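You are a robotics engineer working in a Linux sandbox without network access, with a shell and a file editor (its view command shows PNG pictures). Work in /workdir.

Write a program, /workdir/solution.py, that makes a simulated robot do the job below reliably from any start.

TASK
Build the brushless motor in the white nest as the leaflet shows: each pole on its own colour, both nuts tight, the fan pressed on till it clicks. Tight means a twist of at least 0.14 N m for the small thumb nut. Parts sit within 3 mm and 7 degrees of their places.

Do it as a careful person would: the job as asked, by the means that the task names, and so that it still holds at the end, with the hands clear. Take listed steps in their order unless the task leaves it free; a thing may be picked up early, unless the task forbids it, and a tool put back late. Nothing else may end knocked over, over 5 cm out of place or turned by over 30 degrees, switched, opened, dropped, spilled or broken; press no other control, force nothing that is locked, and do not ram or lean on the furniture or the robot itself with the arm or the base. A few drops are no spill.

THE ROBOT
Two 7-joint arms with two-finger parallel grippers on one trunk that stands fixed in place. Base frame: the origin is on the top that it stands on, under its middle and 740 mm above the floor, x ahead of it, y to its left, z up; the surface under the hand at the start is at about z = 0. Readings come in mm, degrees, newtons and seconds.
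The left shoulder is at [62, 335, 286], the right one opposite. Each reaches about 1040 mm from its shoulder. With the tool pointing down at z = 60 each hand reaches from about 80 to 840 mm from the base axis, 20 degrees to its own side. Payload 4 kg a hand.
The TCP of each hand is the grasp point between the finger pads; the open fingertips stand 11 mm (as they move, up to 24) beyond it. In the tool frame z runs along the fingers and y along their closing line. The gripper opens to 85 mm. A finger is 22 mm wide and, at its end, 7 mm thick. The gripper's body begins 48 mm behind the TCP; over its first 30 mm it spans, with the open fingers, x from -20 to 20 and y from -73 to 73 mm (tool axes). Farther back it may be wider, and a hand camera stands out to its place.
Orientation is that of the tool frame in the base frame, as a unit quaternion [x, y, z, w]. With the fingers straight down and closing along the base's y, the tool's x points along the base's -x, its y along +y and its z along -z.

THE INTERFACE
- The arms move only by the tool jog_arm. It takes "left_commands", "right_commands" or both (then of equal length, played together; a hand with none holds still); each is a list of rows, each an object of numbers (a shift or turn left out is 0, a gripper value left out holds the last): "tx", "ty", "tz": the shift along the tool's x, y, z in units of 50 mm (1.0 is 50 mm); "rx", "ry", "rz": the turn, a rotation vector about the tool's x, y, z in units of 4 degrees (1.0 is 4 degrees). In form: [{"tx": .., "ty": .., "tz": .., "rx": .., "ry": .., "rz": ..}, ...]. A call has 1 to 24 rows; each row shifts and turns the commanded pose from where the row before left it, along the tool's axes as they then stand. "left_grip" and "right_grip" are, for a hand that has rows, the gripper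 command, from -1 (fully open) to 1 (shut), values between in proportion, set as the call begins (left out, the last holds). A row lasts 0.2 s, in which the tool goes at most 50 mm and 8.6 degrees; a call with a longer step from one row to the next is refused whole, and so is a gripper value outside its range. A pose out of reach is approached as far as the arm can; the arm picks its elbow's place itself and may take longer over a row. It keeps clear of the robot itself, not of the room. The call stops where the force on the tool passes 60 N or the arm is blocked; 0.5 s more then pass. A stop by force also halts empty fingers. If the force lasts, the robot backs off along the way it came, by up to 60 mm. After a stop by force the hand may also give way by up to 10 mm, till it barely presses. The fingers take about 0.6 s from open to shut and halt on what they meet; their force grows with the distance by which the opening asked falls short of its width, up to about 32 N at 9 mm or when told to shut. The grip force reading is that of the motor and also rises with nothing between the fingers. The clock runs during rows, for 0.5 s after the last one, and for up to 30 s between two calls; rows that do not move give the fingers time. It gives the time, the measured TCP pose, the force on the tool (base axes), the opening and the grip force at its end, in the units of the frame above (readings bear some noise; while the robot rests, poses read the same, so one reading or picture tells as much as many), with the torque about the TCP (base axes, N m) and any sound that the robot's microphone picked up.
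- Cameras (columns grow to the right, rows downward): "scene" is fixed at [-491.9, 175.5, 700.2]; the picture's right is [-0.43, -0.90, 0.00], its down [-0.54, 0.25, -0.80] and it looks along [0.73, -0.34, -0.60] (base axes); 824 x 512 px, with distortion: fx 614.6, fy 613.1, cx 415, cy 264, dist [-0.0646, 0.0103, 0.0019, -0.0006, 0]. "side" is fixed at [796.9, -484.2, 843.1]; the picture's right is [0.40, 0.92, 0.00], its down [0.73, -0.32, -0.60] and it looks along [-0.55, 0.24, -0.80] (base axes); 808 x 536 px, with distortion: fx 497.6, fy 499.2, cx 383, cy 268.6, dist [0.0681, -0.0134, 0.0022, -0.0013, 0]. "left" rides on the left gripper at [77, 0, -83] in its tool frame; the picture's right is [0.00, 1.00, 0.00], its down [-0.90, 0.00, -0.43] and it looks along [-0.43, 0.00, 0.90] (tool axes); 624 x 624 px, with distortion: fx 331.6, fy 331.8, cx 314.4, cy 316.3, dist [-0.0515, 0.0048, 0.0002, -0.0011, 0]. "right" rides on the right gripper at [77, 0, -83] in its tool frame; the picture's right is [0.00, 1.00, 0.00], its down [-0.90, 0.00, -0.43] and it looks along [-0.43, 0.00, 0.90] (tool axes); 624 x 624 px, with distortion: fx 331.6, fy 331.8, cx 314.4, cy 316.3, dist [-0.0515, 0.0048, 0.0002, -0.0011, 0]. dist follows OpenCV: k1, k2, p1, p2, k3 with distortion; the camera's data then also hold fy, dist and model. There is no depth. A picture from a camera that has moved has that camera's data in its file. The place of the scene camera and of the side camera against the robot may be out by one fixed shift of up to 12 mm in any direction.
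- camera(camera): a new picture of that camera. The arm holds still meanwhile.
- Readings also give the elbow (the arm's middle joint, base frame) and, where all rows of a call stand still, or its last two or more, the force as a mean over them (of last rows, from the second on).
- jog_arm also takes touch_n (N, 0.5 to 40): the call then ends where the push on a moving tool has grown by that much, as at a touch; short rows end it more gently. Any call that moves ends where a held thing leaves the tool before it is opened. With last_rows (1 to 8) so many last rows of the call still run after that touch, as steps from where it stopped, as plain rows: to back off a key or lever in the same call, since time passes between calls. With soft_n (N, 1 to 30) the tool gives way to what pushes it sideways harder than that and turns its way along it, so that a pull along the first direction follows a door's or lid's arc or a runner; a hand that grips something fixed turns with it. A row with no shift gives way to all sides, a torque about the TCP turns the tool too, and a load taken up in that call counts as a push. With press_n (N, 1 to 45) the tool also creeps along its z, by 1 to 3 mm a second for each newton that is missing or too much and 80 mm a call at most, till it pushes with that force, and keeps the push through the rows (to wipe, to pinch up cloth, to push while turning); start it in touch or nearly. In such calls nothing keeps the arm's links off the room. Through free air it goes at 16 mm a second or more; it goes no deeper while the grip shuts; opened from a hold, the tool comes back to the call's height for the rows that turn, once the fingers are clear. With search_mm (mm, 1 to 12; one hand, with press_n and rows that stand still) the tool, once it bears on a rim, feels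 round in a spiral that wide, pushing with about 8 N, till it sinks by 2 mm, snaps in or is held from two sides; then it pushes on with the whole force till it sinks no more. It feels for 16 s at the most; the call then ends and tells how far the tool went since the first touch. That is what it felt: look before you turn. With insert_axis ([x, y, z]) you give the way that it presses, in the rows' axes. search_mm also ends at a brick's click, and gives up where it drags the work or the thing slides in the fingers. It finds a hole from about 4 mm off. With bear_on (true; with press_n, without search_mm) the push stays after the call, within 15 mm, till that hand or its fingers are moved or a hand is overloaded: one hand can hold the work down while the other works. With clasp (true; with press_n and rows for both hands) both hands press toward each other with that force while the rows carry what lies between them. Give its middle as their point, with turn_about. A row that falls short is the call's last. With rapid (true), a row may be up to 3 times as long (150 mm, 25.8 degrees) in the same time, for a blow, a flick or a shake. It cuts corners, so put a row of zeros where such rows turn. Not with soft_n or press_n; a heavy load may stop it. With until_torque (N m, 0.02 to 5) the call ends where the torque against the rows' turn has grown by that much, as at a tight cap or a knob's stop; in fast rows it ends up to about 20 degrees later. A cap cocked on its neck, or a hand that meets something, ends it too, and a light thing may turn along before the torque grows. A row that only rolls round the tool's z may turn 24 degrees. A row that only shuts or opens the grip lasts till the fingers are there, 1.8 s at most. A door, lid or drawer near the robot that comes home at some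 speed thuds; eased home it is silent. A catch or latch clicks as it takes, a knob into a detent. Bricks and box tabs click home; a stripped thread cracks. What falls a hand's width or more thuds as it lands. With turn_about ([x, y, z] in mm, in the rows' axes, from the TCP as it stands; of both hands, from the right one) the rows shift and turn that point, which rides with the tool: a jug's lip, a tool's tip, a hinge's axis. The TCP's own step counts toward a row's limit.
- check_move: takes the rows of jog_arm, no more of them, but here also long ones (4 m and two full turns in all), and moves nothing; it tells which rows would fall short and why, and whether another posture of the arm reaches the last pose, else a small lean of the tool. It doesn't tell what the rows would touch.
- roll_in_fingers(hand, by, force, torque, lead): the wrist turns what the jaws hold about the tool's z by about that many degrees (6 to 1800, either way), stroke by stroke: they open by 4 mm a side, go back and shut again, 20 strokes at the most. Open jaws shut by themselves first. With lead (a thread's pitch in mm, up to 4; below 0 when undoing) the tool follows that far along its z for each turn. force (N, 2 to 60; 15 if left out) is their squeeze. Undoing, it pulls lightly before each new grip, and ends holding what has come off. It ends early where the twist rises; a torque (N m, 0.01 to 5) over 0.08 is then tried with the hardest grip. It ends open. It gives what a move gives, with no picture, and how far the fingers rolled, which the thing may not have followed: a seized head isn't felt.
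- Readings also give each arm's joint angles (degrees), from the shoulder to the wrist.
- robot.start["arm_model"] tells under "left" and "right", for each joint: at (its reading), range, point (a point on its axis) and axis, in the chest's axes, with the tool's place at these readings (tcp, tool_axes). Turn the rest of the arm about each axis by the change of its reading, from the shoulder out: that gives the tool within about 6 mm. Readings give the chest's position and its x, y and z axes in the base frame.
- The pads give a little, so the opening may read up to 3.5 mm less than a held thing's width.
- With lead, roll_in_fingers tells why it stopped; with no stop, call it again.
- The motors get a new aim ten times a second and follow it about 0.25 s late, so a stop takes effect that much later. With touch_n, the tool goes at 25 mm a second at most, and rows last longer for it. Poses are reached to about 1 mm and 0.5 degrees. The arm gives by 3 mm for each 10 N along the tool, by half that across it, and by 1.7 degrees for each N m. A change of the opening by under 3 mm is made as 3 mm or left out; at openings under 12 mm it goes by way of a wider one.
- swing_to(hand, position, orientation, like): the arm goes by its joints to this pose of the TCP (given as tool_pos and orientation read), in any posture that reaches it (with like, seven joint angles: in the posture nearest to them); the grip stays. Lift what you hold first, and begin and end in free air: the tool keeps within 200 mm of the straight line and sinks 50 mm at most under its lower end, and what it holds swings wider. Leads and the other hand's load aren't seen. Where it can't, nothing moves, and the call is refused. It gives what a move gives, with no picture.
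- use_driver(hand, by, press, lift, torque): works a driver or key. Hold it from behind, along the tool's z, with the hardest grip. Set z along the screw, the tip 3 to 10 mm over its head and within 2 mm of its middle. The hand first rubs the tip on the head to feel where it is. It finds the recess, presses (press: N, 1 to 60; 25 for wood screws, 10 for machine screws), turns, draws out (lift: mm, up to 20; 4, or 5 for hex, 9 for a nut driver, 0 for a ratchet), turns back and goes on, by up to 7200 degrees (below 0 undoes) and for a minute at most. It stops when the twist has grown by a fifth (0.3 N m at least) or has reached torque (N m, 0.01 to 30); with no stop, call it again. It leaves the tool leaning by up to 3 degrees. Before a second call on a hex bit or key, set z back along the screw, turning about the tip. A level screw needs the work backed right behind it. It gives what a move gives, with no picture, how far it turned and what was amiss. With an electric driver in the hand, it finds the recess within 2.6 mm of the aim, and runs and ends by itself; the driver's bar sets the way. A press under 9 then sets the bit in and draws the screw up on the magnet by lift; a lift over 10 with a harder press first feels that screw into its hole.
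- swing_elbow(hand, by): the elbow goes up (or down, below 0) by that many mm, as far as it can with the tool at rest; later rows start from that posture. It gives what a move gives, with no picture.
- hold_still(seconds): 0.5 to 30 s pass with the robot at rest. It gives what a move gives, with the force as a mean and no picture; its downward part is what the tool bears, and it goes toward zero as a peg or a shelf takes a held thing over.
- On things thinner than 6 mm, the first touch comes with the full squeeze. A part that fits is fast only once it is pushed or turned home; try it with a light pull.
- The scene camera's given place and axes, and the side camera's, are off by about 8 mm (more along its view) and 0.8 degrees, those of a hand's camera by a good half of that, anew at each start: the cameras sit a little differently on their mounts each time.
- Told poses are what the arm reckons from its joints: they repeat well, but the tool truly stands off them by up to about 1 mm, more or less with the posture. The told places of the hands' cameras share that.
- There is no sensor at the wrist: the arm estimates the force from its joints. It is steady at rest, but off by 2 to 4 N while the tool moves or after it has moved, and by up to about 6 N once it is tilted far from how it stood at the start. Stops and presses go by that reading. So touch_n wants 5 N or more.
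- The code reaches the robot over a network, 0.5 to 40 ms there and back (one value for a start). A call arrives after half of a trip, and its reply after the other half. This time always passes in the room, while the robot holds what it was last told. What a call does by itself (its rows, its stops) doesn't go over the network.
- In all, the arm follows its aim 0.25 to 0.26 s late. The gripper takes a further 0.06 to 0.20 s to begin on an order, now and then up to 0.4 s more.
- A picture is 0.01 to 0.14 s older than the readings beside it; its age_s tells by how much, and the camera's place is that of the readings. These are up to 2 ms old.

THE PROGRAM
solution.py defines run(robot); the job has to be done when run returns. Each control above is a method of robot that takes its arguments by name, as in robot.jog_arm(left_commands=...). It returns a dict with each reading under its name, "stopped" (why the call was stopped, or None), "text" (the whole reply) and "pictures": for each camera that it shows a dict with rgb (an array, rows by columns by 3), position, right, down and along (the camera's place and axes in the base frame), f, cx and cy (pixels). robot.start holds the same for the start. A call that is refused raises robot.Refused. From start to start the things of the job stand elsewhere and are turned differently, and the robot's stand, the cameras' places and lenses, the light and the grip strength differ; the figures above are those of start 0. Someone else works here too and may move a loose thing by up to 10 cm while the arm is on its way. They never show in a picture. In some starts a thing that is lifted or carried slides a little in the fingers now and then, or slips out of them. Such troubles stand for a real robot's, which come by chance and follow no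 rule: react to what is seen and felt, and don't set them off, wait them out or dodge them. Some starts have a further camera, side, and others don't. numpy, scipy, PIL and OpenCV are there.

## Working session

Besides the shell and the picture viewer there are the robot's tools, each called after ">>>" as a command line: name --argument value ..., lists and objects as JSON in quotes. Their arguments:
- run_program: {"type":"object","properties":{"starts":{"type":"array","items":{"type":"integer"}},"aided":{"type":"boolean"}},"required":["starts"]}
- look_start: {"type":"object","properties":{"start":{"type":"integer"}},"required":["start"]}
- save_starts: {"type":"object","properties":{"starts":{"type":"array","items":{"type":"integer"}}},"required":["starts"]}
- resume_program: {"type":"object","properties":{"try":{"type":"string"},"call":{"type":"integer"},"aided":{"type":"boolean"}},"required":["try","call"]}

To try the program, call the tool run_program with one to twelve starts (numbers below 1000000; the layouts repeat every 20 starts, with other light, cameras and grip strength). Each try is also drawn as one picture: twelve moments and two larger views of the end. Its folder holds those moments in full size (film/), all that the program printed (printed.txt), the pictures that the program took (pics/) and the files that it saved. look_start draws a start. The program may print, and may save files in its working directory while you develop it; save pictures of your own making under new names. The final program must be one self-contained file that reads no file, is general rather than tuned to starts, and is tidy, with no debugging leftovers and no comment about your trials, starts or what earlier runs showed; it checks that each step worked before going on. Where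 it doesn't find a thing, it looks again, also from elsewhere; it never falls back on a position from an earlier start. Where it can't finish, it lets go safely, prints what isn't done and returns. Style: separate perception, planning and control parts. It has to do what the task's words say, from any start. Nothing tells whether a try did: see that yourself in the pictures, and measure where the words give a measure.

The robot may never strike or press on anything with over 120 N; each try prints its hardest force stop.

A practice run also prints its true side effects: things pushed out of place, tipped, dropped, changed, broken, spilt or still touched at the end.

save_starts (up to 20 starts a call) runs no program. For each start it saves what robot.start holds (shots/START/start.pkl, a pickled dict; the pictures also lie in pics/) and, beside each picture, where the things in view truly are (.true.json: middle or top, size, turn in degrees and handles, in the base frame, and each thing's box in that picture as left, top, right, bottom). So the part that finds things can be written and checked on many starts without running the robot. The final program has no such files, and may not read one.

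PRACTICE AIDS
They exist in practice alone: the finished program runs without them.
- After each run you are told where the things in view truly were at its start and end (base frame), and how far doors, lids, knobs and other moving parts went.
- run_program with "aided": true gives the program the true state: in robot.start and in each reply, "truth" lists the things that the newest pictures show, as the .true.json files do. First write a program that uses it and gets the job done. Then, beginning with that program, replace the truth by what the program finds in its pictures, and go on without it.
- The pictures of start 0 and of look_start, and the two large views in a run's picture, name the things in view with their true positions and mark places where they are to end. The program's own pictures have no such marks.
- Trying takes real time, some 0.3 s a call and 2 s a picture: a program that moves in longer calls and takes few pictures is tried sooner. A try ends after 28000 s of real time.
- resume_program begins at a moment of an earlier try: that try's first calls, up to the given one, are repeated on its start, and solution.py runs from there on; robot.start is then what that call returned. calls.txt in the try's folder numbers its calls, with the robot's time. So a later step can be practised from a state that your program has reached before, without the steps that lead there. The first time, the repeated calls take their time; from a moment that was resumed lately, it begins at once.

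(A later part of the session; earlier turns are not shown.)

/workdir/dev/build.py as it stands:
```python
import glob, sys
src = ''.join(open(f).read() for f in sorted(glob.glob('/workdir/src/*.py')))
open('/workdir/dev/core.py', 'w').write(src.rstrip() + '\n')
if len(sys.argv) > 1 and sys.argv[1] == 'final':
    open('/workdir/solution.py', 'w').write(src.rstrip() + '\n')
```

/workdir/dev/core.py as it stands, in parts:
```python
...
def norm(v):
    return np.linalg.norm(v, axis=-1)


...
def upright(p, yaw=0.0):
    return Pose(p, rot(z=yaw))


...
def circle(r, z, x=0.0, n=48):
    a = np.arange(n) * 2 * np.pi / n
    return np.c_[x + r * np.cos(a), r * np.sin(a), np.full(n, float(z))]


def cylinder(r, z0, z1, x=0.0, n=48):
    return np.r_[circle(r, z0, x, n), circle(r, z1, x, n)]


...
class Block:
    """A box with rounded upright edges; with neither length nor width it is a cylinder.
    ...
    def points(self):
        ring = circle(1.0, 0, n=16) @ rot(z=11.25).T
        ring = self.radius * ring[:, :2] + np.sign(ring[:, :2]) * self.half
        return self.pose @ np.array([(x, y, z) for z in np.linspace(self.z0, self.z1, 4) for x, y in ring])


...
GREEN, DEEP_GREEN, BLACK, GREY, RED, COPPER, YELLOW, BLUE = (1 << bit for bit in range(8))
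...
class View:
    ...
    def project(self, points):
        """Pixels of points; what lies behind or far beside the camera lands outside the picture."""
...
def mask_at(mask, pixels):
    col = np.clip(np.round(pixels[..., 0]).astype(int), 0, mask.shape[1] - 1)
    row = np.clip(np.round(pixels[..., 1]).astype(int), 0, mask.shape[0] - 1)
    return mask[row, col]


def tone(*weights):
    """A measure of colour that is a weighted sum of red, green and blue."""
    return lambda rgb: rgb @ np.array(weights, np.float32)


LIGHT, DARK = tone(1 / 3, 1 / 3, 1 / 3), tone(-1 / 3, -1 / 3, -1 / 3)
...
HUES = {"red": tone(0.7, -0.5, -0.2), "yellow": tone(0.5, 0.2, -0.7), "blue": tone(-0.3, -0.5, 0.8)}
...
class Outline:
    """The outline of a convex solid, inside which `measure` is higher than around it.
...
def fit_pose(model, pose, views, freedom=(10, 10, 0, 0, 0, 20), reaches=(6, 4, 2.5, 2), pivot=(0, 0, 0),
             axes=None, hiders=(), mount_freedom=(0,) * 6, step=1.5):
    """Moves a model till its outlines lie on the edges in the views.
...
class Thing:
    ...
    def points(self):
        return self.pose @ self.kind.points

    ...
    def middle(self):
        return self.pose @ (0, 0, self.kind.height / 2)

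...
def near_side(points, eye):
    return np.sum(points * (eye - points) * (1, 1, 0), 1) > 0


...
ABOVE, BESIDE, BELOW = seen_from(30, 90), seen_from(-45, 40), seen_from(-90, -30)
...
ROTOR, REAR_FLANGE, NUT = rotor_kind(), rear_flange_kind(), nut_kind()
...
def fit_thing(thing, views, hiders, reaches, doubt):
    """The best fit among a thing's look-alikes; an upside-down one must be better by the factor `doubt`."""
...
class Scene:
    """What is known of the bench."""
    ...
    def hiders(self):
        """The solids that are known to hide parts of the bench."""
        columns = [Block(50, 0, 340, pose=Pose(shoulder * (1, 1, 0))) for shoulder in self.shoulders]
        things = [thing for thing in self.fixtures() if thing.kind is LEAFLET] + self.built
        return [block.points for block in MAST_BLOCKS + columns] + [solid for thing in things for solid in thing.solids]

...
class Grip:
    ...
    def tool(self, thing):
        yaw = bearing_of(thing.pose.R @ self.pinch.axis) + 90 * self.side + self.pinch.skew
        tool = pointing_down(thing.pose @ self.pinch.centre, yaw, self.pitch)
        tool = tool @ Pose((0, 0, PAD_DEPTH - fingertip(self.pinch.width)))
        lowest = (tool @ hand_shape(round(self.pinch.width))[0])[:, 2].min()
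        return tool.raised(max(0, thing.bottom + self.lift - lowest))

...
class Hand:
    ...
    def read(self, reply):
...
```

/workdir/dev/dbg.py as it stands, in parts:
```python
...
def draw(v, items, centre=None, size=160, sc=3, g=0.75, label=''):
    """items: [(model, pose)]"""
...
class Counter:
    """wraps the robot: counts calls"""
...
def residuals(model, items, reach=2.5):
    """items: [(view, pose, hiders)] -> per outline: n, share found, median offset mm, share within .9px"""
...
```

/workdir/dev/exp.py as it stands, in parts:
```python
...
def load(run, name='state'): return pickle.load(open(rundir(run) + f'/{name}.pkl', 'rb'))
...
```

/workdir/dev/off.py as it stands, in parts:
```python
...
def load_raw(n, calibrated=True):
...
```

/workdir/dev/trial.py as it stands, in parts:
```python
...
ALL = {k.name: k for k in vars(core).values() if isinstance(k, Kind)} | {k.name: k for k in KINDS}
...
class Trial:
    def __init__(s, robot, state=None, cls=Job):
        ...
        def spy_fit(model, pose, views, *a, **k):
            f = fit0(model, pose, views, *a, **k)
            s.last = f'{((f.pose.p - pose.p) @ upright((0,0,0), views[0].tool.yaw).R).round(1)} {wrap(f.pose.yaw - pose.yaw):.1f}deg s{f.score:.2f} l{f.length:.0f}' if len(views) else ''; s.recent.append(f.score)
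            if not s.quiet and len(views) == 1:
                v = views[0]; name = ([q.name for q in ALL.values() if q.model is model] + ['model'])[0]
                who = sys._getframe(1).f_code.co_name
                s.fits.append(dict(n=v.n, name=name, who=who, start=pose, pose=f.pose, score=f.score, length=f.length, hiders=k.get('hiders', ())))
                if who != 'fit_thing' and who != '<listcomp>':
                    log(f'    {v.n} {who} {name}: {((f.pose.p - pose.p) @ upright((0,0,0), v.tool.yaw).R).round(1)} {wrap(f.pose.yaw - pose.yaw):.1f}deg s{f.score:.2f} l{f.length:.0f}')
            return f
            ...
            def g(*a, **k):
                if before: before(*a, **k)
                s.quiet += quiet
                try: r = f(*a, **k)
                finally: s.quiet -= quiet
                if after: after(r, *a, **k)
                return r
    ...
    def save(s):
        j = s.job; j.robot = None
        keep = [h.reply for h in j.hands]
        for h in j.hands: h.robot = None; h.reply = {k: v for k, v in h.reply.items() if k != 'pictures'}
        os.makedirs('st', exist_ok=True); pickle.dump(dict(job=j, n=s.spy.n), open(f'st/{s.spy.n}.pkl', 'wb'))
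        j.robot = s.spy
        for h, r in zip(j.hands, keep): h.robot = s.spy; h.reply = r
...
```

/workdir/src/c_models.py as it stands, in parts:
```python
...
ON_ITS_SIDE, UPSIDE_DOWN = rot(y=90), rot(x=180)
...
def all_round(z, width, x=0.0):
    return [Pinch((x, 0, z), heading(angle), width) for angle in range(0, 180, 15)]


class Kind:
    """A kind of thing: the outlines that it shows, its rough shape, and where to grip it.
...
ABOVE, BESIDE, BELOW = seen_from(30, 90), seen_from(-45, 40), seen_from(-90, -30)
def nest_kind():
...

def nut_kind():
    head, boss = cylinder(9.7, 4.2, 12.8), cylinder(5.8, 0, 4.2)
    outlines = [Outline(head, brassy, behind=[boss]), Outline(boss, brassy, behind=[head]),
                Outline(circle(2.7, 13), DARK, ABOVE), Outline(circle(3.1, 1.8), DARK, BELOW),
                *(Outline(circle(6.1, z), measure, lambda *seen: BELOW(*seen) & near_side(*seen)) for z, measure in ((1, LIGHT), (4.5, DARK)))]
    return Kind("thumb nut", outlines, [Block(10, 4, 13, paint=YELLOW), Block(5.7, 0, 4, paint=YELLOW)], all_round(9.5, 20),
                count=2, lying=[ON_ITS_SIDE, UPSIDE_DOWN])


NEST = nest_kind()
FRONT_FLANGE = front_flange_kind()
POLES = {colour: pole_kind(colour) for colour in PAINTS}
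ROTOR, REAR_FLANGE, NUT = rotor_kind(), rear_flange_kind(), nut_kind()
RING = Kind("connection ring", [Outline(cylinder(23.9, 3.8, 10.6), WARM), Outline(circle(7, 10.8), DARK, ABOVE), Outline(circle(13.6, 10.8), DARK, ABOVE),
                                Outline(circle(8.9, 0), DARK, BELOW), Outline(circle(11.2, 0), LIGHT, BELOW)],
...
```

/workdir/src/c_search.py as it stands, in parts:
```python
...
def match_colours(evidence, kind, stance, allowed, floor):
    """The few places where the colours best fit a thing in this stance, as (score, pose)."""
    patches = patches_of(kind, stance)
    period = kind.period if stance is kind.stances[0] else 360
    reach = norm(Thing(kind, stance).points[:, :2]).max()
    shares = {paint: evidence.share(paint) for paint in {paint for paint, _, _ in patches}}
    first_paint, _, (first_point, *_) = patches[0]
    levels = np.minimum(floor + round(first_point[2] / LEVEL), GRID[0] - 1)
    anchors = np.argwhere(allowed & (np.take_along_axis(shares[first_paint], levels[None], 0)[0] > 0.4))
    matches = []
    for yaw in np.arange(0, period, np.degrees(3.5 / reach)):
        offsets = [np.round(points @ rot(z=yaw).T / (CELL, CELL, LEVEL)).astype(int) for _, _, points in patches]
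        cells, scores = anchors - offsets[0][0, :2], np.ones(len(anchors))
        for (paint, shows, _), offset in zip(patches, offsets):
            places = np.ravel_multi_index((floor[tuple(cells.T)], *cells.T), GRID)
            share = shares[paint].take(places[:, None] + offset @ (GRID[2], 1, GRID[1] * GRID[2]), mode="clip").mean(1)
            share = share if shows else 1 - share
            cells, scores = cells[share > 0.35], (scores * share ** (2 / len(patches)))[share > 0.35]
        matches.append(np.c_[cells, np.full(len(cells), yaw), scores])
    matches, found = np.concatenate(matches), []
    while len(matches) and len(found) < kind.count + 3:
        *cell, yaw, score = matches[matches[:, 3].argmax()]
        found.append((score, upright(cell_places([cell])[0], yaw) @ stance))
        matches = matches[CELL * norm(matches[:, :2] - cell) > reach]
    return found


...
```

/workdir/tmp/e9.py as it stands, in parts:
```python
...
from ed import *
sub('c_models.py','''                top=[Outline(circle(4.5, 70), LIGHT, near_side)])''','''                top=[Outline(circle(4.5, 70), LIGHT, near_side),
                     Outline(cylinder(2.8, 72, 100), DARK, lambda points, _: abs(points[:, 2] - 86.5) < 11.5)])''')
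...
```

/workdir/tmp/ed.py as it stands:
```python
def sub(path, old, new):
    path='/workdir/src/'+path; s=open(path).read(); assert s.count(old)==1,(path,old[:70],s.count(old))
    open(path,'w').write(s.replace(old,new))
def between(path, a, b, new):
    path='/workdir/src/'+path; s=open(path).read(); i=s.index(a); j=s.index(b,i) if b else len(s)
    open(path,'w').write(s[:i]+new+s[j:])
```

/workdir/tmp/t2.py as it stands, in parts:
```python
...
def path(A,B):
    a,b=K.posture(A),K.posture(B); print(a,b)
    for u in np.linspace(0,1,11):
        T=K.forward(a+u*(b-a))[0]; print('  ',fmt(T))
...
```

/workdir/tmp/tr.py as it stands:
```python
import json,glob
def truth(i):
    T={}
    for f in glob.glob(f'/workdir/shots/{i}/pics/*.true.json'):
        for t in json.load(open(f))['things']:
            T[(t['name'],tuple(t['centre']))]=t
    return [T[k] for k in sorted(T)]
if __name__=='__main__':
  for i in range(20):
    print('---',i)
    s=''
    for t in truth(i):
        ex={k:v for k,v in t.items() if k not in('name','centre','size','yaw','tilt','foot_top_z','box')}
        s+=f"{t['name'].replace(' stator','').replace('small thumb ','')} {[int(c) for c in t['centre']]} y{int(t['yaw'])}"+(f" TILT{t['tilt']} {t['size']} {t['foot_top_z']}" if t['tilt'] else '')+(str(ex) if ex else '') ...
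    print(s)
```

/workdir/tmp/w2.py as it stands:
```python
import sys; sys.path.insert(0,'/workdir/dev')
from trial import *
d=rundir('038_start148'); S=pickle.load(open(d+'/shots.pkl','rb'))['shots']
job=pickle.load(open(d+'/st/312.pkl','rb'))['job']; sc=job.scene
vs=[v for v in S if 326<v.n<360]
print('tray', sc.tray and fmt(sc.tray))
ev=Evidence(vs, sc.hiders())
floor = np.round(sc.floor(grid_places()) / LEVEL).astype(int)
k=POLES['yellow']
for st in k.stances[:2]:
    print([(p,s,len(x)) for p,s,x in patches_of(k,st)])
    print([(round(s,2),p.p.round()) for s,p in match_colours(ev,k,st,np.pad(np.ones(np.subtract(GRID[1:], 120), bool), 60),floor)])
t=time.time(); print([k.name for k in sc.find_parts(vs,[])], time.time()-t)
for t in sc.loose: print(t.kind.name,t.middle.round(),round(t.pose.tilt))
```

```bash
cd /workdir; cat tmp/v1.py
```

```text
import sys; sys.path.insert(0,'/workdir/dev')
from trial import *
run=sys.argv[1]; who=sys.argv[2]
d=pickle.load(open(f'/workdir/runs/{run}/shots.pkl','rb'))
S={v.n:v for v in d['shots']}
ims=[]
for f in d['fits']:
    if f['who']==who:
        v=S[f['n']]
        ims.append(draw(v,[(ALL[f['name']].model,f['pose'])],size=200,sc=1.6,label=f"{f['n']} {f['name']} {f['score']:.2f} l{f['length']:.0f}"))
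save(ims[:20],5)
```

```bash
cd /workdir && cat > tmp/w3.py <<'E'
import sys,re,glob,collections
import numpy as np
S=collections.defaultdict(list); C=collections.defaultdict(list)
for d in sorted(sum((glob.glob(f'/workdir/runs/{a}*') for a in sys.argv[1:]),[])):
    cur=None
    for l in open(d+'/log.txt'):
        m=re.match(r'--- \d+ t\d+ (\D+) [lr] \[',l)
        if m:
            cur=re.sub('red |blue |yellow ','',m.group(1)); n=0
            if 'stop' in l: cur=None
            else: C[cur].append(0)
        m=re.search(r'feel hit \[([^\]]*)\]',l)
        if m and cur:
            v=np.array(m.group(1).split(),float)
            if abs(v[0])<20 and v[2]>{'pole':13.5,'bearing':25.5,'fan':5,'thumb nut':5.6}.get(cur,2.8): C[cur][-1]+=1
        m=re.search(r'\d+ (look|measure_load|check) ([a-z ]+?)(:| True| False).* s(\d\.\d\d)',l)
        if m: S[(re.sub('red |blue |yellow ','',m.group(2)),m.group(1))].append(float(m.group(4)))
for k,v in sorted(S.items()): print(k,len(v),np.percentile(v,[0,10,50,90]).round(2))
for k,v in C.items(): print(k,sorted(collections.Counter(v).items()))
E
python3 tmp/w3.py 035 038
```

```text
('bearing', 'check') 10 [0.52 0.65 0.82 0.87]
('bearing', 'look') 12 [0.59 0.8  0.99 1.  ]
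('bearing', 'measure_load') 27 [0.71 0.81 0.98 1.  ]
('connection ring', 'check') 10 [0.69 0.71 0.74 0.78]
('connection ring', 'look') 14 [0.84 0.84 0.96 0.97]
('connection ring', 'measure_load') 20 [0.64 0.65 0.76 0.79]
('fan', 'check') 10 [0.71 0.78 0.86 0.96]
('fan', 'look') 13 [0.66 0.81 0.97 1.  ]
('fan', 'measure_load') 37 [0.35 0.51 0.82 1.  ]
('front flange', 'check') 12 [0.63 0.63 0.73 0.81]
('front flange', 'look') 16 [0.64 0.68 0.78 0.84]
('front flange', 'measure_load') 31 [0.46 0.51 0.56 0.74]
('housing', 'check') 10 [0.87 0.9  0.92 0.94]
('housing', 'look') 11 [0.9  0.9  0.96 0.99]
('housing', 'measure_load') 24 [0.83 0.9  0.97 1.  ]
('pole', 'check') 1 [0. 0. 0. 0.]
('pole', 'look') 90 [0.68 0.94 1.   1.  ]
('pole', 'measure_load') 171 [0.44 0.88 0.95 1.  ]
('rear flange', 'check') 10 [0.67 0.67 0.76 0.8 ]
('rear flange', 'look') 12 [0.   0.14 0.99 1.  ]
('rear flange', 'measure_load') 20 [0.78 0.79 0.99 1.  ]
('rotor', 'check') 10 [0.51 0.72 0.84 1.  ]
('rotor', 'look') 13 [0.   0.15 0.76 0.8 ]
('rotor', 'measure_load') 21 [0.82 0.85 0.9  0.93]
('thumb nut', 'check') 28 [0.   0.51 0.89 0.97]
('thumb nut', 'look') 21 [0.44 0.46 0.68 0.9 ]
('thumb nut', 'measure_load') 40 [0.46 0.63 0.78 0.99]
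front flange [(0, 13)]
pole [(0, 72)]
rotor [(0, 13)]
connection ring [(0, 14)]
housing [(0, 9), (2, 1)]
bearing [(0, 2), (1, 5), (2, 3), (3, 1)]
rear flange [(0, 11)]
thumb nut [(0, 21)]
fan [(0, 7), (1, 1), (2, 1), (8, 1)]
```

```bash
cd /workdir && cat > tmp/w4.py <<'E'
import sys; sys.path.insert(0,'/workdir/dev')
from trial import *
name,who=sys.argv[1:3]; size=int(sys.argv[3]); out=[]
for d in sorted(sum((glob.glob(f'/workdir/runs/{a}*') for a in sys.argv[4:]),[])):
    D=pickle.load(open(d+'/shots.pkl','rb')); S={v.n:v for v in D['shots']}
    best={}
    for f in D['fits']:
        if name in f['name'] and (f['who']==who or who=='look' and f['who'] in('fit_thing','<listcomp>')):
            if f['n'] not in best or f['score']>best[f['n']]['score']: best[f['n']]=f
    for n,f in best.items():
        v=S[n]; v._clear=None; out.append((d[-3:],v,f))
pickle.dump(out,open(f'/workdir/tmp/{name.replace(" ","_")}_{who}.pkl','wb'))
out.sort(key=lambda x:x[2]['score'])
ims=[draw(v,[(ALL[f['name']].model,f['pose'])],f['pose']@(0,0,6),size=size,sc=280/size,label=f"{d} {f['n']} {f['score']:.2f}") for d,v,f in out[:8]+out[-4:]]
for d,v,f in out[:8]+out[-4:]: print(d,f['n'],residuals(ALL[f['name']].model,[(v,f['pose'],f['hiders'])]))
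save(ims,4)
E
python3 tmp/w4.py "thumb nut" look 70 035 038
```

```text
159 396 0: n88 f1.00 ok0.47 +0.21 | 2: n22 f1.00 ok0.27 -0.22
159 444 0: n85 f1.00 ok0.51 +0.17 | 2: n21 f1.00 ok0.33 -0.26
158 518 0: n88 f0.97 ok0.50 +0.21 | 2: n22 f1.00 ok0.36 -0.09
150 518 0: n86 f0.99 ok0.52 +0.23 | 2: n21 f1.00 ok0.33 -0.12
155 457 0: n88 f1.00 ok0.52 +0.12 | 2: n22 f1.00 ok0.27 -0.42
158 569 0: n88 f0.98 ok0.48 +0.08 | 2: n22 f1.00 ok0.36 -0.09
150 463 0: n87 f0.99 ok0.56 +0.17 | 2: n22 f1.00 ok0.36 -0.07
154 428 0: n86 f1.00 ok0.60 +0.20 | 2: n21 f1.00 ok0.29 -0.42
147 488 0: n82 f0.99 ok0.72 +0.16 | 2: n20 f1.00 ok1.00 +0.03
159 495 0: n84 f0.99 ok0.86 +0.02 | 2: n21 f1.00 ok1.00 -0.04
157 502 0: n91 f1.00 ok0.89 -0.01 | 2: n22 f1.00 ok1.00 +0.03
157 450 0: n91 f0.99 ok0.95 -0.03 | 2: n22 f1.00 ok1.00 +0.04
```

View /workdir/tmp/a.png

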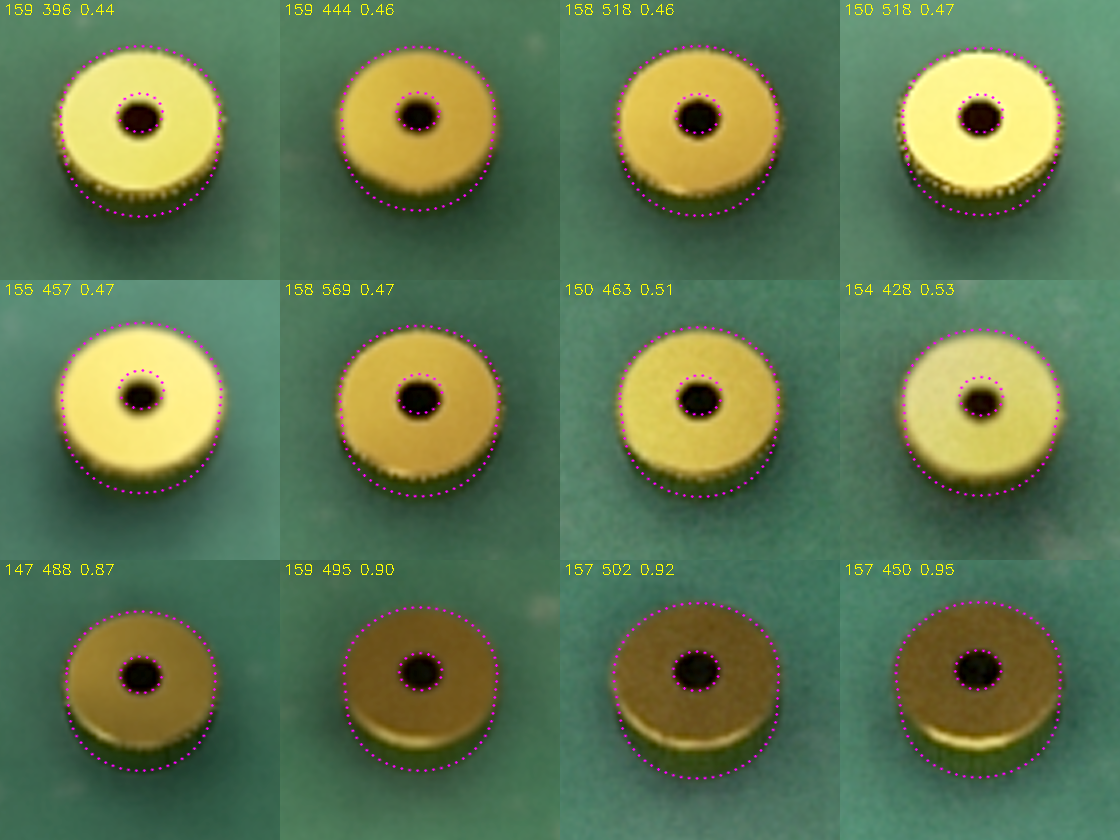

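```bash
cd /workdir && python3 tmp/w4.py "thumb nut" measure_load 70 035 038 >/dev/null && cp tmp/a.png tmp/b.png && cat > tmp/w5.py <<'E'
import sys; sys.path.insert(0,'/workdir/dev')
from trial import *
head, boss = cylinder(9.7, 4.2, 12.8), cylinder(5.8, 0, 4.2)
far=lambda *s: ~near_side(*s)|BESIDE(*s)
def wide(points,eye):
    return (np.sum(points[:,:2]*eye[:2],1)<0.3*norm(points[:,:2])*norm(eye[:2]))|BESIDE(points,eye)
V={'old':NUT.model,
 'far':[Outline(head,brassy,far,[boss]),Outline(boss,brassy,behind=[head]),Outline(circle(2.7,13),DARK,ABOVE)],
 'far98':[Outline(cylinder(9.9,4.2,12.6),brassy,far,[boss]),Outline(boss,brassy,behind=[head]),Outline(circle(2.7,13),DARK,ABOVE)],
 'wide':[Outline(head,brassy,wide,[boss]),Outline(boss,brassy,behind=[head]),Outline(circle(2.7,13),DARK,ABOVE)],
}
for who in('look','measure_load'):
  out=pickle.load(open(f'tmp/thumb_nut_{who}.pkl','rb'))
  for k,m in V.items():
    r=[]
    for d,v,f in out:
        if who=='look': g=fit_pose(m,f['start'],[v],(6,6,.3,0,0,15),(12,8,5,3,2),(0,0,6.5),hiders=f['hiders'])
        else: g=fit_pose(m,f['start'],[v],(2,.5,.1,0,0,2) if f['start'].p[2]<20 else (.15,.1,3,0,0,2),(8,6,4,2.5,2),axes=upright((0,0,0),v.tool.yaw).R)
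        t=min([t for t in v.truth if 'nut' in t['name']],key=lambda t:norm(t['centre']-g.pose.p))
        e=(t['centre']-g.pose@(0,0,6.5))@upright((0,0,0),v.tool.yaw).R
        r.append((g.score,g.length,*e))
    r=np.array(r); print(who,k,np.percentile(r[:,0],[0,10,50]).round(2),r[:,1].min(),r[:,2:].mean(0),r[:,2:].std(0))
E
python3 tmp/w5.py
```

```text
look old [0.39 0.45 0.53] 153.0 [-0.86  0.12  0.33] [0.59 0.38 0.1 ]
look far [0.48 0.51 0.62] 87.0 [-0.91  0.08  0.34] [0.62 0.45 0.1 ]
look far98 [0.53 0.62 0.73] 96.0 [-0.81  0.06  0.34] [0.62 0.4  0.1 ]
look wide [0.41 0.48 0.59] 109.5 [-0.9   0.08  0.33] [0.63 0.4  0.1 ]
measure_load old [0.46 0.63 0.76] 129.0 [-0.27  0.04  0.07] [0.52 0.49 0.44]
measure_load far [0.53 0.64 0.81] 82.5 [-0.53  0.03  0.08] [0.62 0.49 0.44]
measure_load far98 [0.52 0.65 0.89] 82.5 [-0.51  0.04  0.11] [0.61 0.49 0.42]
measure_load wide [0.53 0.64 0.81] 82.5 [-0.53  0.03  0.08] [0.62 0.49 0.44]
```

View /workdir/tmp/b.png

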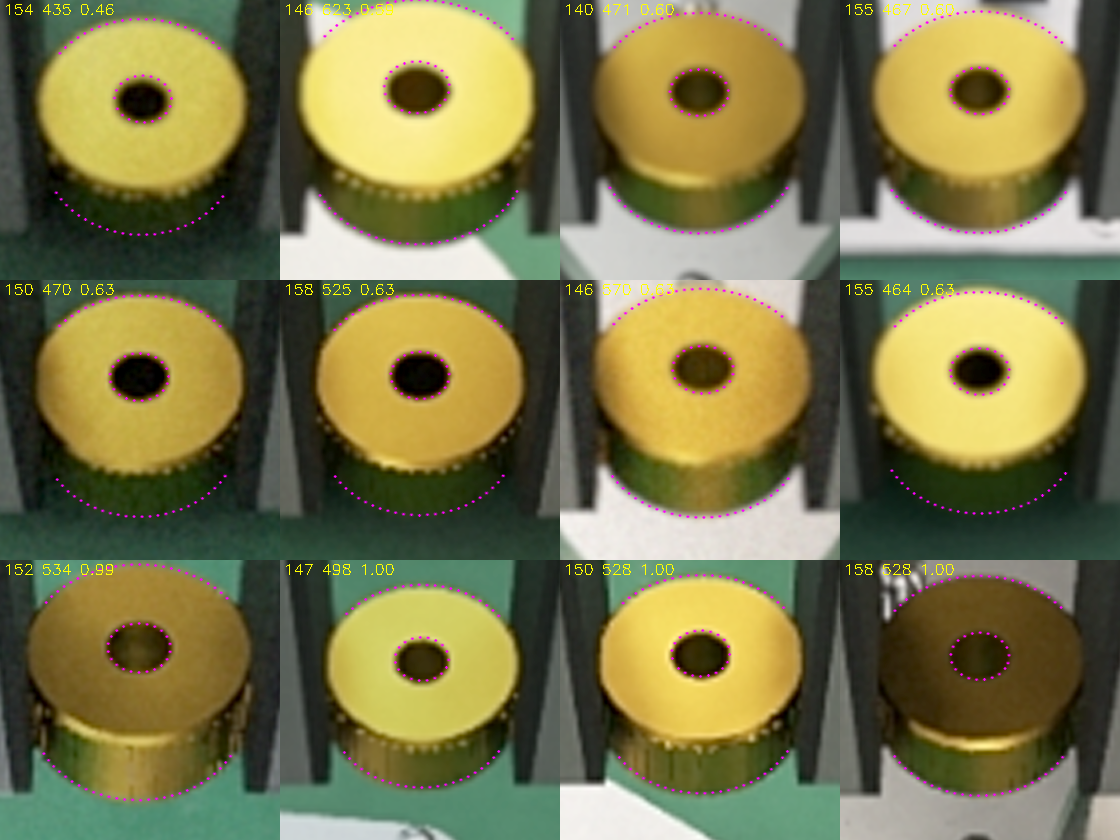

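```bash
cd /workdir && python3 - <<'E'
s=open('tmp/w5.py').read()
a=s.index("V={"); b=s.index("for who")
s=s[:a]+'''Y=HUES['yellow']; RB=tone(.8,0,-.8)
def M(meas,r=9.7,z1=12.8,wh=None,hr=2.7,hz=13):
    h=cylinder(r,4.2,z1); return [Outline(h,meas,wh,[boss]),Outline(boss,meas,behind=[h]),Outline(circle(hr,hz),DARK,ABOVE)]
V={'lin':M(RB),'linfar':M(RB,wh=far),'linfarY':M(Y,wh=far),'linfar98':M(RB,9.85,12.6,far),'linfar hr':M(RB,9.75,12.7,far,2.6),'linfar hz':M(RB,9.75,12.7,far,2.6,12.7),
 'top':[Outline(circle(9.6,12.9),WARM,ABOVE),Outline(circle(2.6,12.8),DARK,ABOVE)]}
'''+s[b:]
open('tmp/w5.py','w').write(s)
E
python3 tmp/w5.py
```

```text
look lin [0.48 0.67 0.85] 153.0 [-0.34  0.08  0.28] [0.56 0.38 0.09]
look linfar [0.64 0.87 0.99] 90.0 [-0.43  0.1   0.33] [0.57 0.37 0.1 ]
look linfarY [0.65 0.87 0.99] 90.0 [-0.41  0.08  0.33] [0.58 0.38 0.1 ]
look linfar98 [0.72 0.9  0.99] 96.0 [-0.4   0.06  0.34] [0.57 0.4  0.1 ]
look linfar hr [0.69 0.91 1.  ] 88.5 [-0.43  0.07  0.32] [0.57 0.41 0.1 ]
look linfar hz [0.73 0.94 1.  ] 90.0 [-0.47  0.09  0.33] [0.56 0.38 0.1 ]
look top [0.44 0.51 0.59] 139.5 [-0.53  0.13  0.31] [0.55 0.4  0.1 ]
measure_load lin [0.58 0.64 0.83] 129.0 [-0.28  0.04  0.17] [0.52 0.49 0.33]
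measure_load linfar [0.52 1.   1.  ] 82.5 [-0.3   0.04  0.17] [0.51 0.49 0.33]
measure_load linfarY [0.33 1.   1.  ] 82.5 [-0.29  0.04  0.18] [0.51 0.49 0.33]
measure_load linfar98 [0.5 1.  1. ] 82.5 [-0.3   0.04  0.17] [0.51 0.49 0.33]
measure_load linfar hr [0.53 0.98 1.  ] 81.0 [-0.31  0.04  0.15] [0.52 0.49 0.34]
measure_load linfar hz [0.53 0.84 1.  ] 81.0 [-0.34  0.04  0.14] [0.52 0.49 0.35]
measure_load top [0.18 0.6  0.67] 126.0 [-0.35  0.03  0.1 ] [0.52 0.49 0.38]
```

```bash
cd /workdir && cat tmp/ed.py && python3 tmp/w4.py "fan" measure_load 170 035 038; grep -A40 "^--- 565" runs/038_start150/log.txt | cut -c1-120
```

```text
def sub(path, old, new):
    path='/workdir/src/'+path; s=open(path).read(); assert s.count(old)==1,(path,old[:70],s.count(old))
    open(path,'w').write(s.replace(old,new))
def between(path, a, b, new):
    path='/workdir/src/'+path; s=open(path).read(); i=s.index(a); j=s.index(b,i) if b else len(s)
    open(path,'w').write(s[:i]+new+s[j:])
159 576 0: n86 f0.58 ok0.35 -0.05
150 583 0: n93 f0.47 ok0.37 -0.00
146 676 0: n93 f0.62 ok0.40 -0.00
147 574 0: n90 f0.50 ok0.43 +0.01
155 594 0: n84 f0.71 ok0.55 -0.02
140 597 0: n92 f0.70 ok0.58 -0.05
152 585 0: n98 f0.79 ok0.66 +0.02
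154 554 0: n93 f0.80 ok0.73 +0.01
155 573 0: n87 f1.00 ok1.00 +0.01
155 590 0: n84 f1.00 ok1.00 +0.00
159 555 0: n82 f1.00 ok1.00 -0.00
159 572 0: n86 f1.00 ok1.00 +0.01
--- 565 t1283 fan r [293. 336.   8.] pitch 0 w44/60 c9
    573 look fan: [-0.4 -0.3  0.1] 4deg s0.97 l111 truth-est [0.1 0.5 0.2] dyaw 0 tilt 0
    579 width 43.5
    580 measure_load fan: [-0.3  0.1  0. ] -0.1deg s1.00 l140
    583 measure_load fan: [-0.  -0.   0.1] 0.2deg s0.37 l140
    583 nest_in nest: [-0.3 -0.2 -0. ] 0.2deg s0.97 l56
    587 feel hit [-0.7 -0.   8.1] F[-0. -0.  0.]
    589 measure_load fan: [-0.  -0.   0.1] 0.1deg s0.83 l138
    593 feel hit [-0.1 -0.6  9.2] F[-0. -1.  0.]
    595 measure_load fan: [-0.  -0.   0.1] 0.1deg s0.78 l140
    599 feel hit [0.3 0.6 8.9] F[ 0. -1.  1.]
    601 measure_load fan: [-0.  -0.   0.2] 0.1deg s0.80 l140
    605 feel hit [ 0.9 -0.5  9.5] F[ 0. -0.  0.]
    607 measure_load fan: [-0.  -0.   0.1] 0.1deg s0.78 l140
    611 feel hit [-0.2  0.6  8.2] F[-0. -2.  0.]
    613 measure_load fan: [-0.  -0.   0.2] 0.1deg s0.80 l138
    617 feel hit [ 0.4 -1.4  9.6] F[-1. -1.  1.]
    619 measure_load fan: [-0.  -0.   0.1] 0.1deg s0.77 l140
    623 feel hit [-0.2  1.   7.8] F[ 0. -0. -0.]
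    625 measure_load fan: [-0.  -0.   0.2] 0.2deg s0.82 l138
    629 feel hit [1.2 0.5 9.4] F[ 0. -1.  0.]
    631 measure_load fan: [-0.   0.   0.1] 0.2deg s0.77 l138
    635 feel hit [-0.8 -0.2  1.5] F[-0. -1.  2.]
    643 feel hit [299.9   0.3 144. ] F[-1. -1.  0.]
  ! 647 jog_a r  at [299.8   0.6 142.6] F [-4.  -6.2 27.4] w 0.0 t 1368.8  snap
    653 pushed by 1.1 [0.2 1.1 0.1] F[-1. -1.  0.]
    655 check fan True [-0.7 -0.4 -0. ] -0.1deg s0.86 l120 truth-est [ 1.1 -0.1  0.5] dyaw 0 tilt 0
FREE 655
PRINT 660 The motor is built.
END 660 t1385 real 2349
```

View /workdir/tmp/a.png

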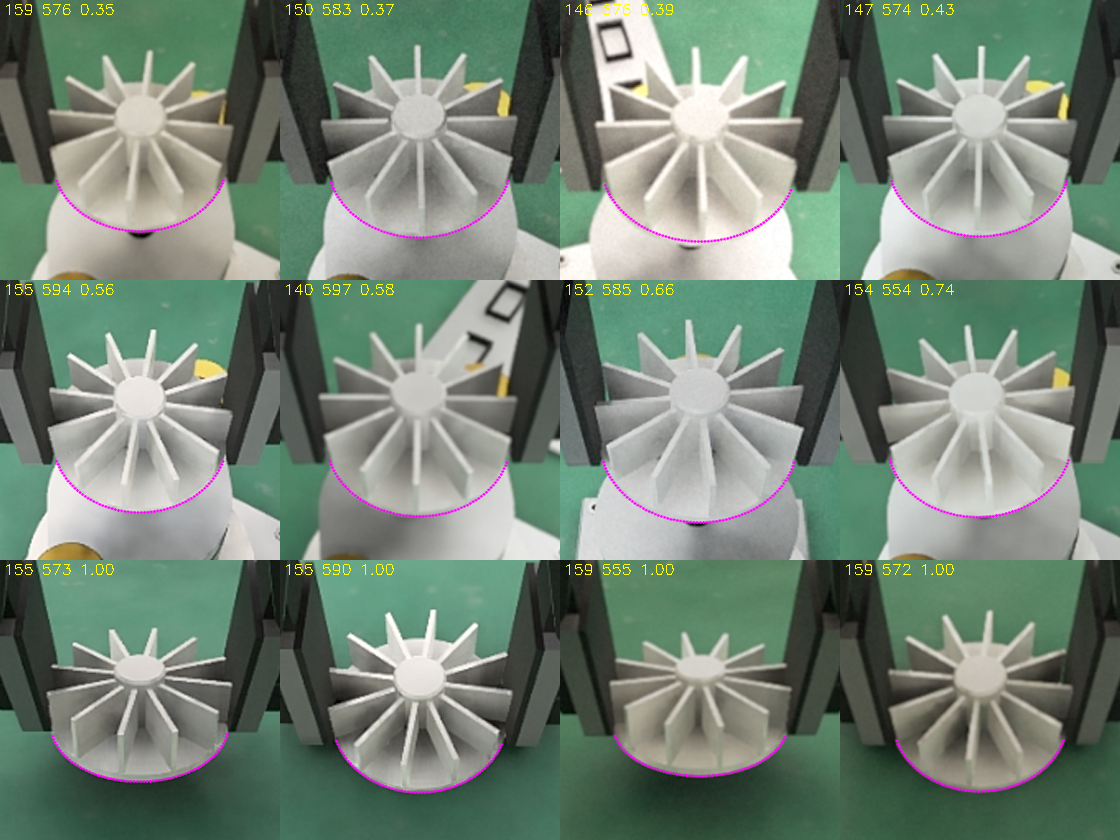

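```bash
cd /workdir && python3 - <<'E'
import sys; sys.path.insert(0,'tmp')
from ed import *
between('c_models.py','def nut_kind():','NEST = nest_kind()','''def nut_kind():
    def far_side(points, eye):
        """The near wall mirrors the mat."""
        return ~near_side(points, eye) & ~BESIDE(points, eye)

    head, boss = cylinder(9.75, 4.2, 12.7), cylinder(5.8, 0, 4.2)
    outlines = [Outline(head, HUES["yellow"], far_side, [boss]), Outline(head, brassy, BESIDE, [boss]),
                Outline(boss, brassy, behind=[head]), Outline(circle(2.65, 13), DARK, ABOVE), Outline(circle(3.1, 1.8), DARK, BELOW),
                *(Outline(circle(6.1, z), measure, lambda *seen: BELOW(*seen) & near_side(*seen)) for z, measure in ((1, LIGHT), (4.5, DARK)))]
    return Kind("thumb nut", outlines, [Block(10, 4, 13, paint=YELLOW), Block(5.7, 0, 4, paint=YELLOW)], all_round(9.5, 20),
                count=2, lying=[ON_ITS_SIDE, UPSIDE_DOWN])


''')
sub('c_search.py','''            share = share if shows else 1 - share
''','''            if not shows:       # the tray and the nest are grey themselves
                share = np.maximum(1 - share, 0.6 * (paint & GREY > 0) * (floor[tuple(cells.T)] > 0))
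''')
E
python3 dev/build.py; python3 tmp/w2.py; cat tmp/x8.py; python3 tmp/x8.py 60 61 62 63 64 65 66 67 68 69
```

```text
tray [ 319.89 -142.19    0.  ] yaw 89.5 tilt 0.00
[(64, True, 28), (64, False, 33)]
[(np.float64(0.61), array([-82.,  14.,   0.])), (np.float64(0.6), array([ 128., -640.,    0.])), (np.float64(0.59), array([-176.,  582.,    0.])), (np.float64(0.58), array([-94., -10.,   0.])), (np.float64(0.56), array([-106.,  632.,    0.]))]
[(64, True, 21), (64, False, 33), (44, True, 35), (44, False, 34)]
[(np.float64(0.75), array([330., -91.,   6.])), (np.float64(0.72), array([ 317., -112.,    6.])), (np.float64(0.69), array([ 310., -115.,    6.])), (np.float64(0.58), array([ 318., -112.,    6.])), (np.float64(0.53), array([ 309., -115.,    6.]))]
[] 36.283254623413086
thumb nut [137. -41.   7.] 0
thumb nut [432.  59.   7.] 0
rear flange [ 473. -112.    5.] 0
housing [327. 399.  24.] 0
bearing [ 439. -229.    4.] 0
fan [262. 227.   8.] 0
rotor [395. 175.  56.] 0
connection ring [381. -26.   8.] 0
yellow pole [ 321. -101.   10.] 90
import sys,time; sys.path.insert(0,'/workdir/dev')
from off import *
ims=[]
for n in map(int,sys.argv[1:]):
  V,ts,d,arms=load_raw(n); S=[v for v in V if v.tag=='survey']; t0=time.time()
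  sc=Scene(ts.shoulders); sc.nest,sc.leaflet=ts.nest,ts.leaflet
  miss=sc.find_parts(S,[]); out=''
  for th in sc.loose:
    m=min((t for t in ts.loose if t.kind is th.kind),key=lambda t:norm(t.middle-th.middle)); e=th.middle-m.middle
    dy=wrap(th.pose.yaw-m.pose.yaw,th.kind.period) if th.stands and th.kind.period>30 else 0
    if norm(e)>2.5 or abs(dy)>5 or th.stands!=m.stands: out+=f' {th.kind.name}{e.round(1)}{dy:.0f}'
  print(n,f'{time.time()-t0:.1f}s',[k.name for k in miss] or '',out,[(b.pose.p[:2].round().tolist(),b.half.round().tolist()) for b in sc.bins],flush=True)
  im=np.dstack([sc.bare*200]*3).astype(np.uint8)
  for b in sc.bins: im[b.distance(grid_places()+UP)<0,0]=255
  ims.append(cv2.resize(np.ascontiguousarray(im[::-1,::-1]),None,fx=.4,fy=.4,interpolation=cv2.INTER_AREA))
save(ims,5)
60 20.9s   [([256.0, 470.0], [88.0, 126.0]), ([-48.0, 707.0], [51.0, 110.0])]
61 23.1s   [([715.0, 447.0], [121.0, 73.0]), ([714.0, -548.0], [74.0, 136.0])]
62 28.9s   blue pole[-0.6 -0.5  0. ]-7 [([716.0, 502.0], [122.0, 72.0]), ([713.0, -500.0], [126.0, 75.0])]
63 24.9s   [([715.0, 548.0], [136.0, 73.0]), ([715.0, -445.0], [123.0, 73.0])]
64 24.3s   yellow pole[ 1.4 -2.4  0.2]-0 [([715.0, 553.0], [139.0, 73.0]), ([714.0, -448.0], [124.0, 74.0])]
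65 22.1s   [([687.0, 626.0], [87.0, 52.0]), ([671.0, -331.0], [79.0, 122.0])]
66 28.2s   [([715.0, 520.0], [110.0, 73.0]), ([715.0, -447.0], [123.0, 73.0])]
67 32.8s   [([715.0, 521.0], [107.0, 73.0]), ([715.0, -445.0], [123.0, 73.0])]
68 33.4s   [([715.0, 525.0], [111.0, 73.0]), ([715.0, -444.0], [124.0, 73.0])]
69 24.9s ['thumb nut']  [([716.0, 443.0], [121.0, 72.0]), ([714.0, -550.0], [134.0, 74.0])]
```

```bash
cd /workdir && cat dev/off.py && cat > tmp/w6.py <<'E'
import sys,time; sys.path.insert(0,'/workdir/dev')
from off import *
head, boss = cylinder(9.7, 4.2, 12.8), cylinder(5.8, 0, 4.2)
old=[Outline(head, brassy, behind=[boss]), Outline(boss, brassy, behind=[head]), Outline(circle(2.7, 13), DARK, ABOVE)]+NUT.model[4:]
new=NUT.model; ims=[]
for n in map(int,sys.argv[1:]):
  V,ts,d,arms=load_raw(n); S=[v for v in V if v.tag=='survey']
  sc=Scene(ts.shoulders); sc.nest,sc.leaflet=ts.nest,ts.leaflet
  for t in ts.loose:
    if t.kind is NUT:
      out=f'{n} {t.middle.round()}'
      for m in (old,new):
        NUT.model=m; f=fit_thing(t,S,sc.hiders(),(5,3,2,2),2.5); out+=f' | s{f.score:.2f} l{f.length:.0f} tilt{f.pose.tilt:.0f}'
      print(out,flush=True)
      if n==69: ims+=[draw(v,[(new,t.pose)],size=50,sc=4) for v in S if mask_at(v.clear,v.project(t.points)).any()][:6]
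save(ims,6)
E
python3 tmp/w6.py 69 60 61 62 63 64 65 70 71 72 73
```

```text
import sys; sys.path.insert(0,'/workdir/dev'); sys.path.insert(0,'/workdir/tmp')
from dbg import *
from tr import truth
from t5 import kind_of, truth_scene
def load_raw(n, calibrated=True):
    d = pickle.load(open(glob.glob(f'/workdir/runs/02[89]_start{n}')[0] + '/raw.pkl', 'rb'))
    M = {}
    for s, (p, R, p2, R2) in d['mounts'].items():
        M[s] = Mount(Pose(p, R))
        if calibrated: M[s].true = Pose(p2, R2)
    V = []
    for r in d['raw']:
        pic = dict(rgb=r['rgb'], f=r['lens'][0,0], fy=r['lens'][1,1], cx=r['lens'][0,2], cy=r['lens'][1,2], dist=r['dist'], position=[0,0,0], right=[1,0,0], down=[0,1,0], along=[0,0,1])
        v = View(pic, M[r['side']], Pose(r['p'], r['R']), r['opening']); v.tag = r['tag']; v.side = r['side']; V.append(v)
    arms = [Kinematics(d['start'], k) for k in ('left', 'right')]
    return V, truth_scene(truth(n % 20), arms), d, arms
69 [ 164. -271.    6.] | s0.63 l153 tilt0 | s0.90 l92 tilt0
69 [ 199. -362.    6.] | s0.58 l80 tilt0 | s0.65 l39 tilt0
60 [ 226. -269.    6.] | s0.57 l232 tilt0 | s0.50 l152 tilt0
60 [ 530. -399.    6.] | s0.53 l256 tilt0 | s0.61 l180 tilt0
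61 [ 135. -109.    6.] | s0.57 l326 tilt0 | s0.81 l219 tilt0
61 [ 292. -447.    6.] | s0.58 l186 tilt0 | s0.90 l123 tilt0
62 [ 182. -253.    6.] | s0.56 l184 tilt0 | s0.76 l111 tilt0
62 [ 282. -351.    6.] | s0.50 l178 tilt0 | s0.79 l112 tilt0
63 [ 150. -317.    6.] | s0.67 l72 tilt0 | s1.00 l40 tilt0
63 [426. -22.   6.] | s0.54 l518 tilt0 | s0.76 l388 tilt0
64 [177. -61.   6.] | s0.57 l402 tilt0 | s0.60 l276 tilt0
64 [191. 105.   6.] | s0.55 l426 tilt0 | s0.57 l303 tilt0
65 [116. -22.   6.] | s0.57 l339 tilt0 | s0.90 l231 tilt0
65 [ 175. -240.    6.] | s0.57 l174 tilt0 | s0.76 l118 tilt0
70 [ 302. -349.    6.] | s0.46 l232 tilt0 | s0.51 l152 tilt0
70 [ 314. -396.    6.] | s0.47 l224 tilt0 | s0.64 l144 tilt0
71 [ 105. -208.    6.] | s0.54 l165 tilt0 | s0.59 l114 tilt0
71 [ 399. -119.    6.] | s0.46 l453 tilt0 | s0.60 l296 tilt0
72 [444. -83.   6.] | s0.55 l576 tilt0 | s0.70 l388 tilt0
72 [ 453. -186.    6.] | s0.57 l392 tilt0 | s0.66 l249 tilt0
73 [ 110. -102.    6.] | s0.59 l302 tilt0 | s0.95 l216 tilt0
73 [ 129. -171.    6.] | s0.50 l176 tilt0 | s0.81 l116 tilt0
```

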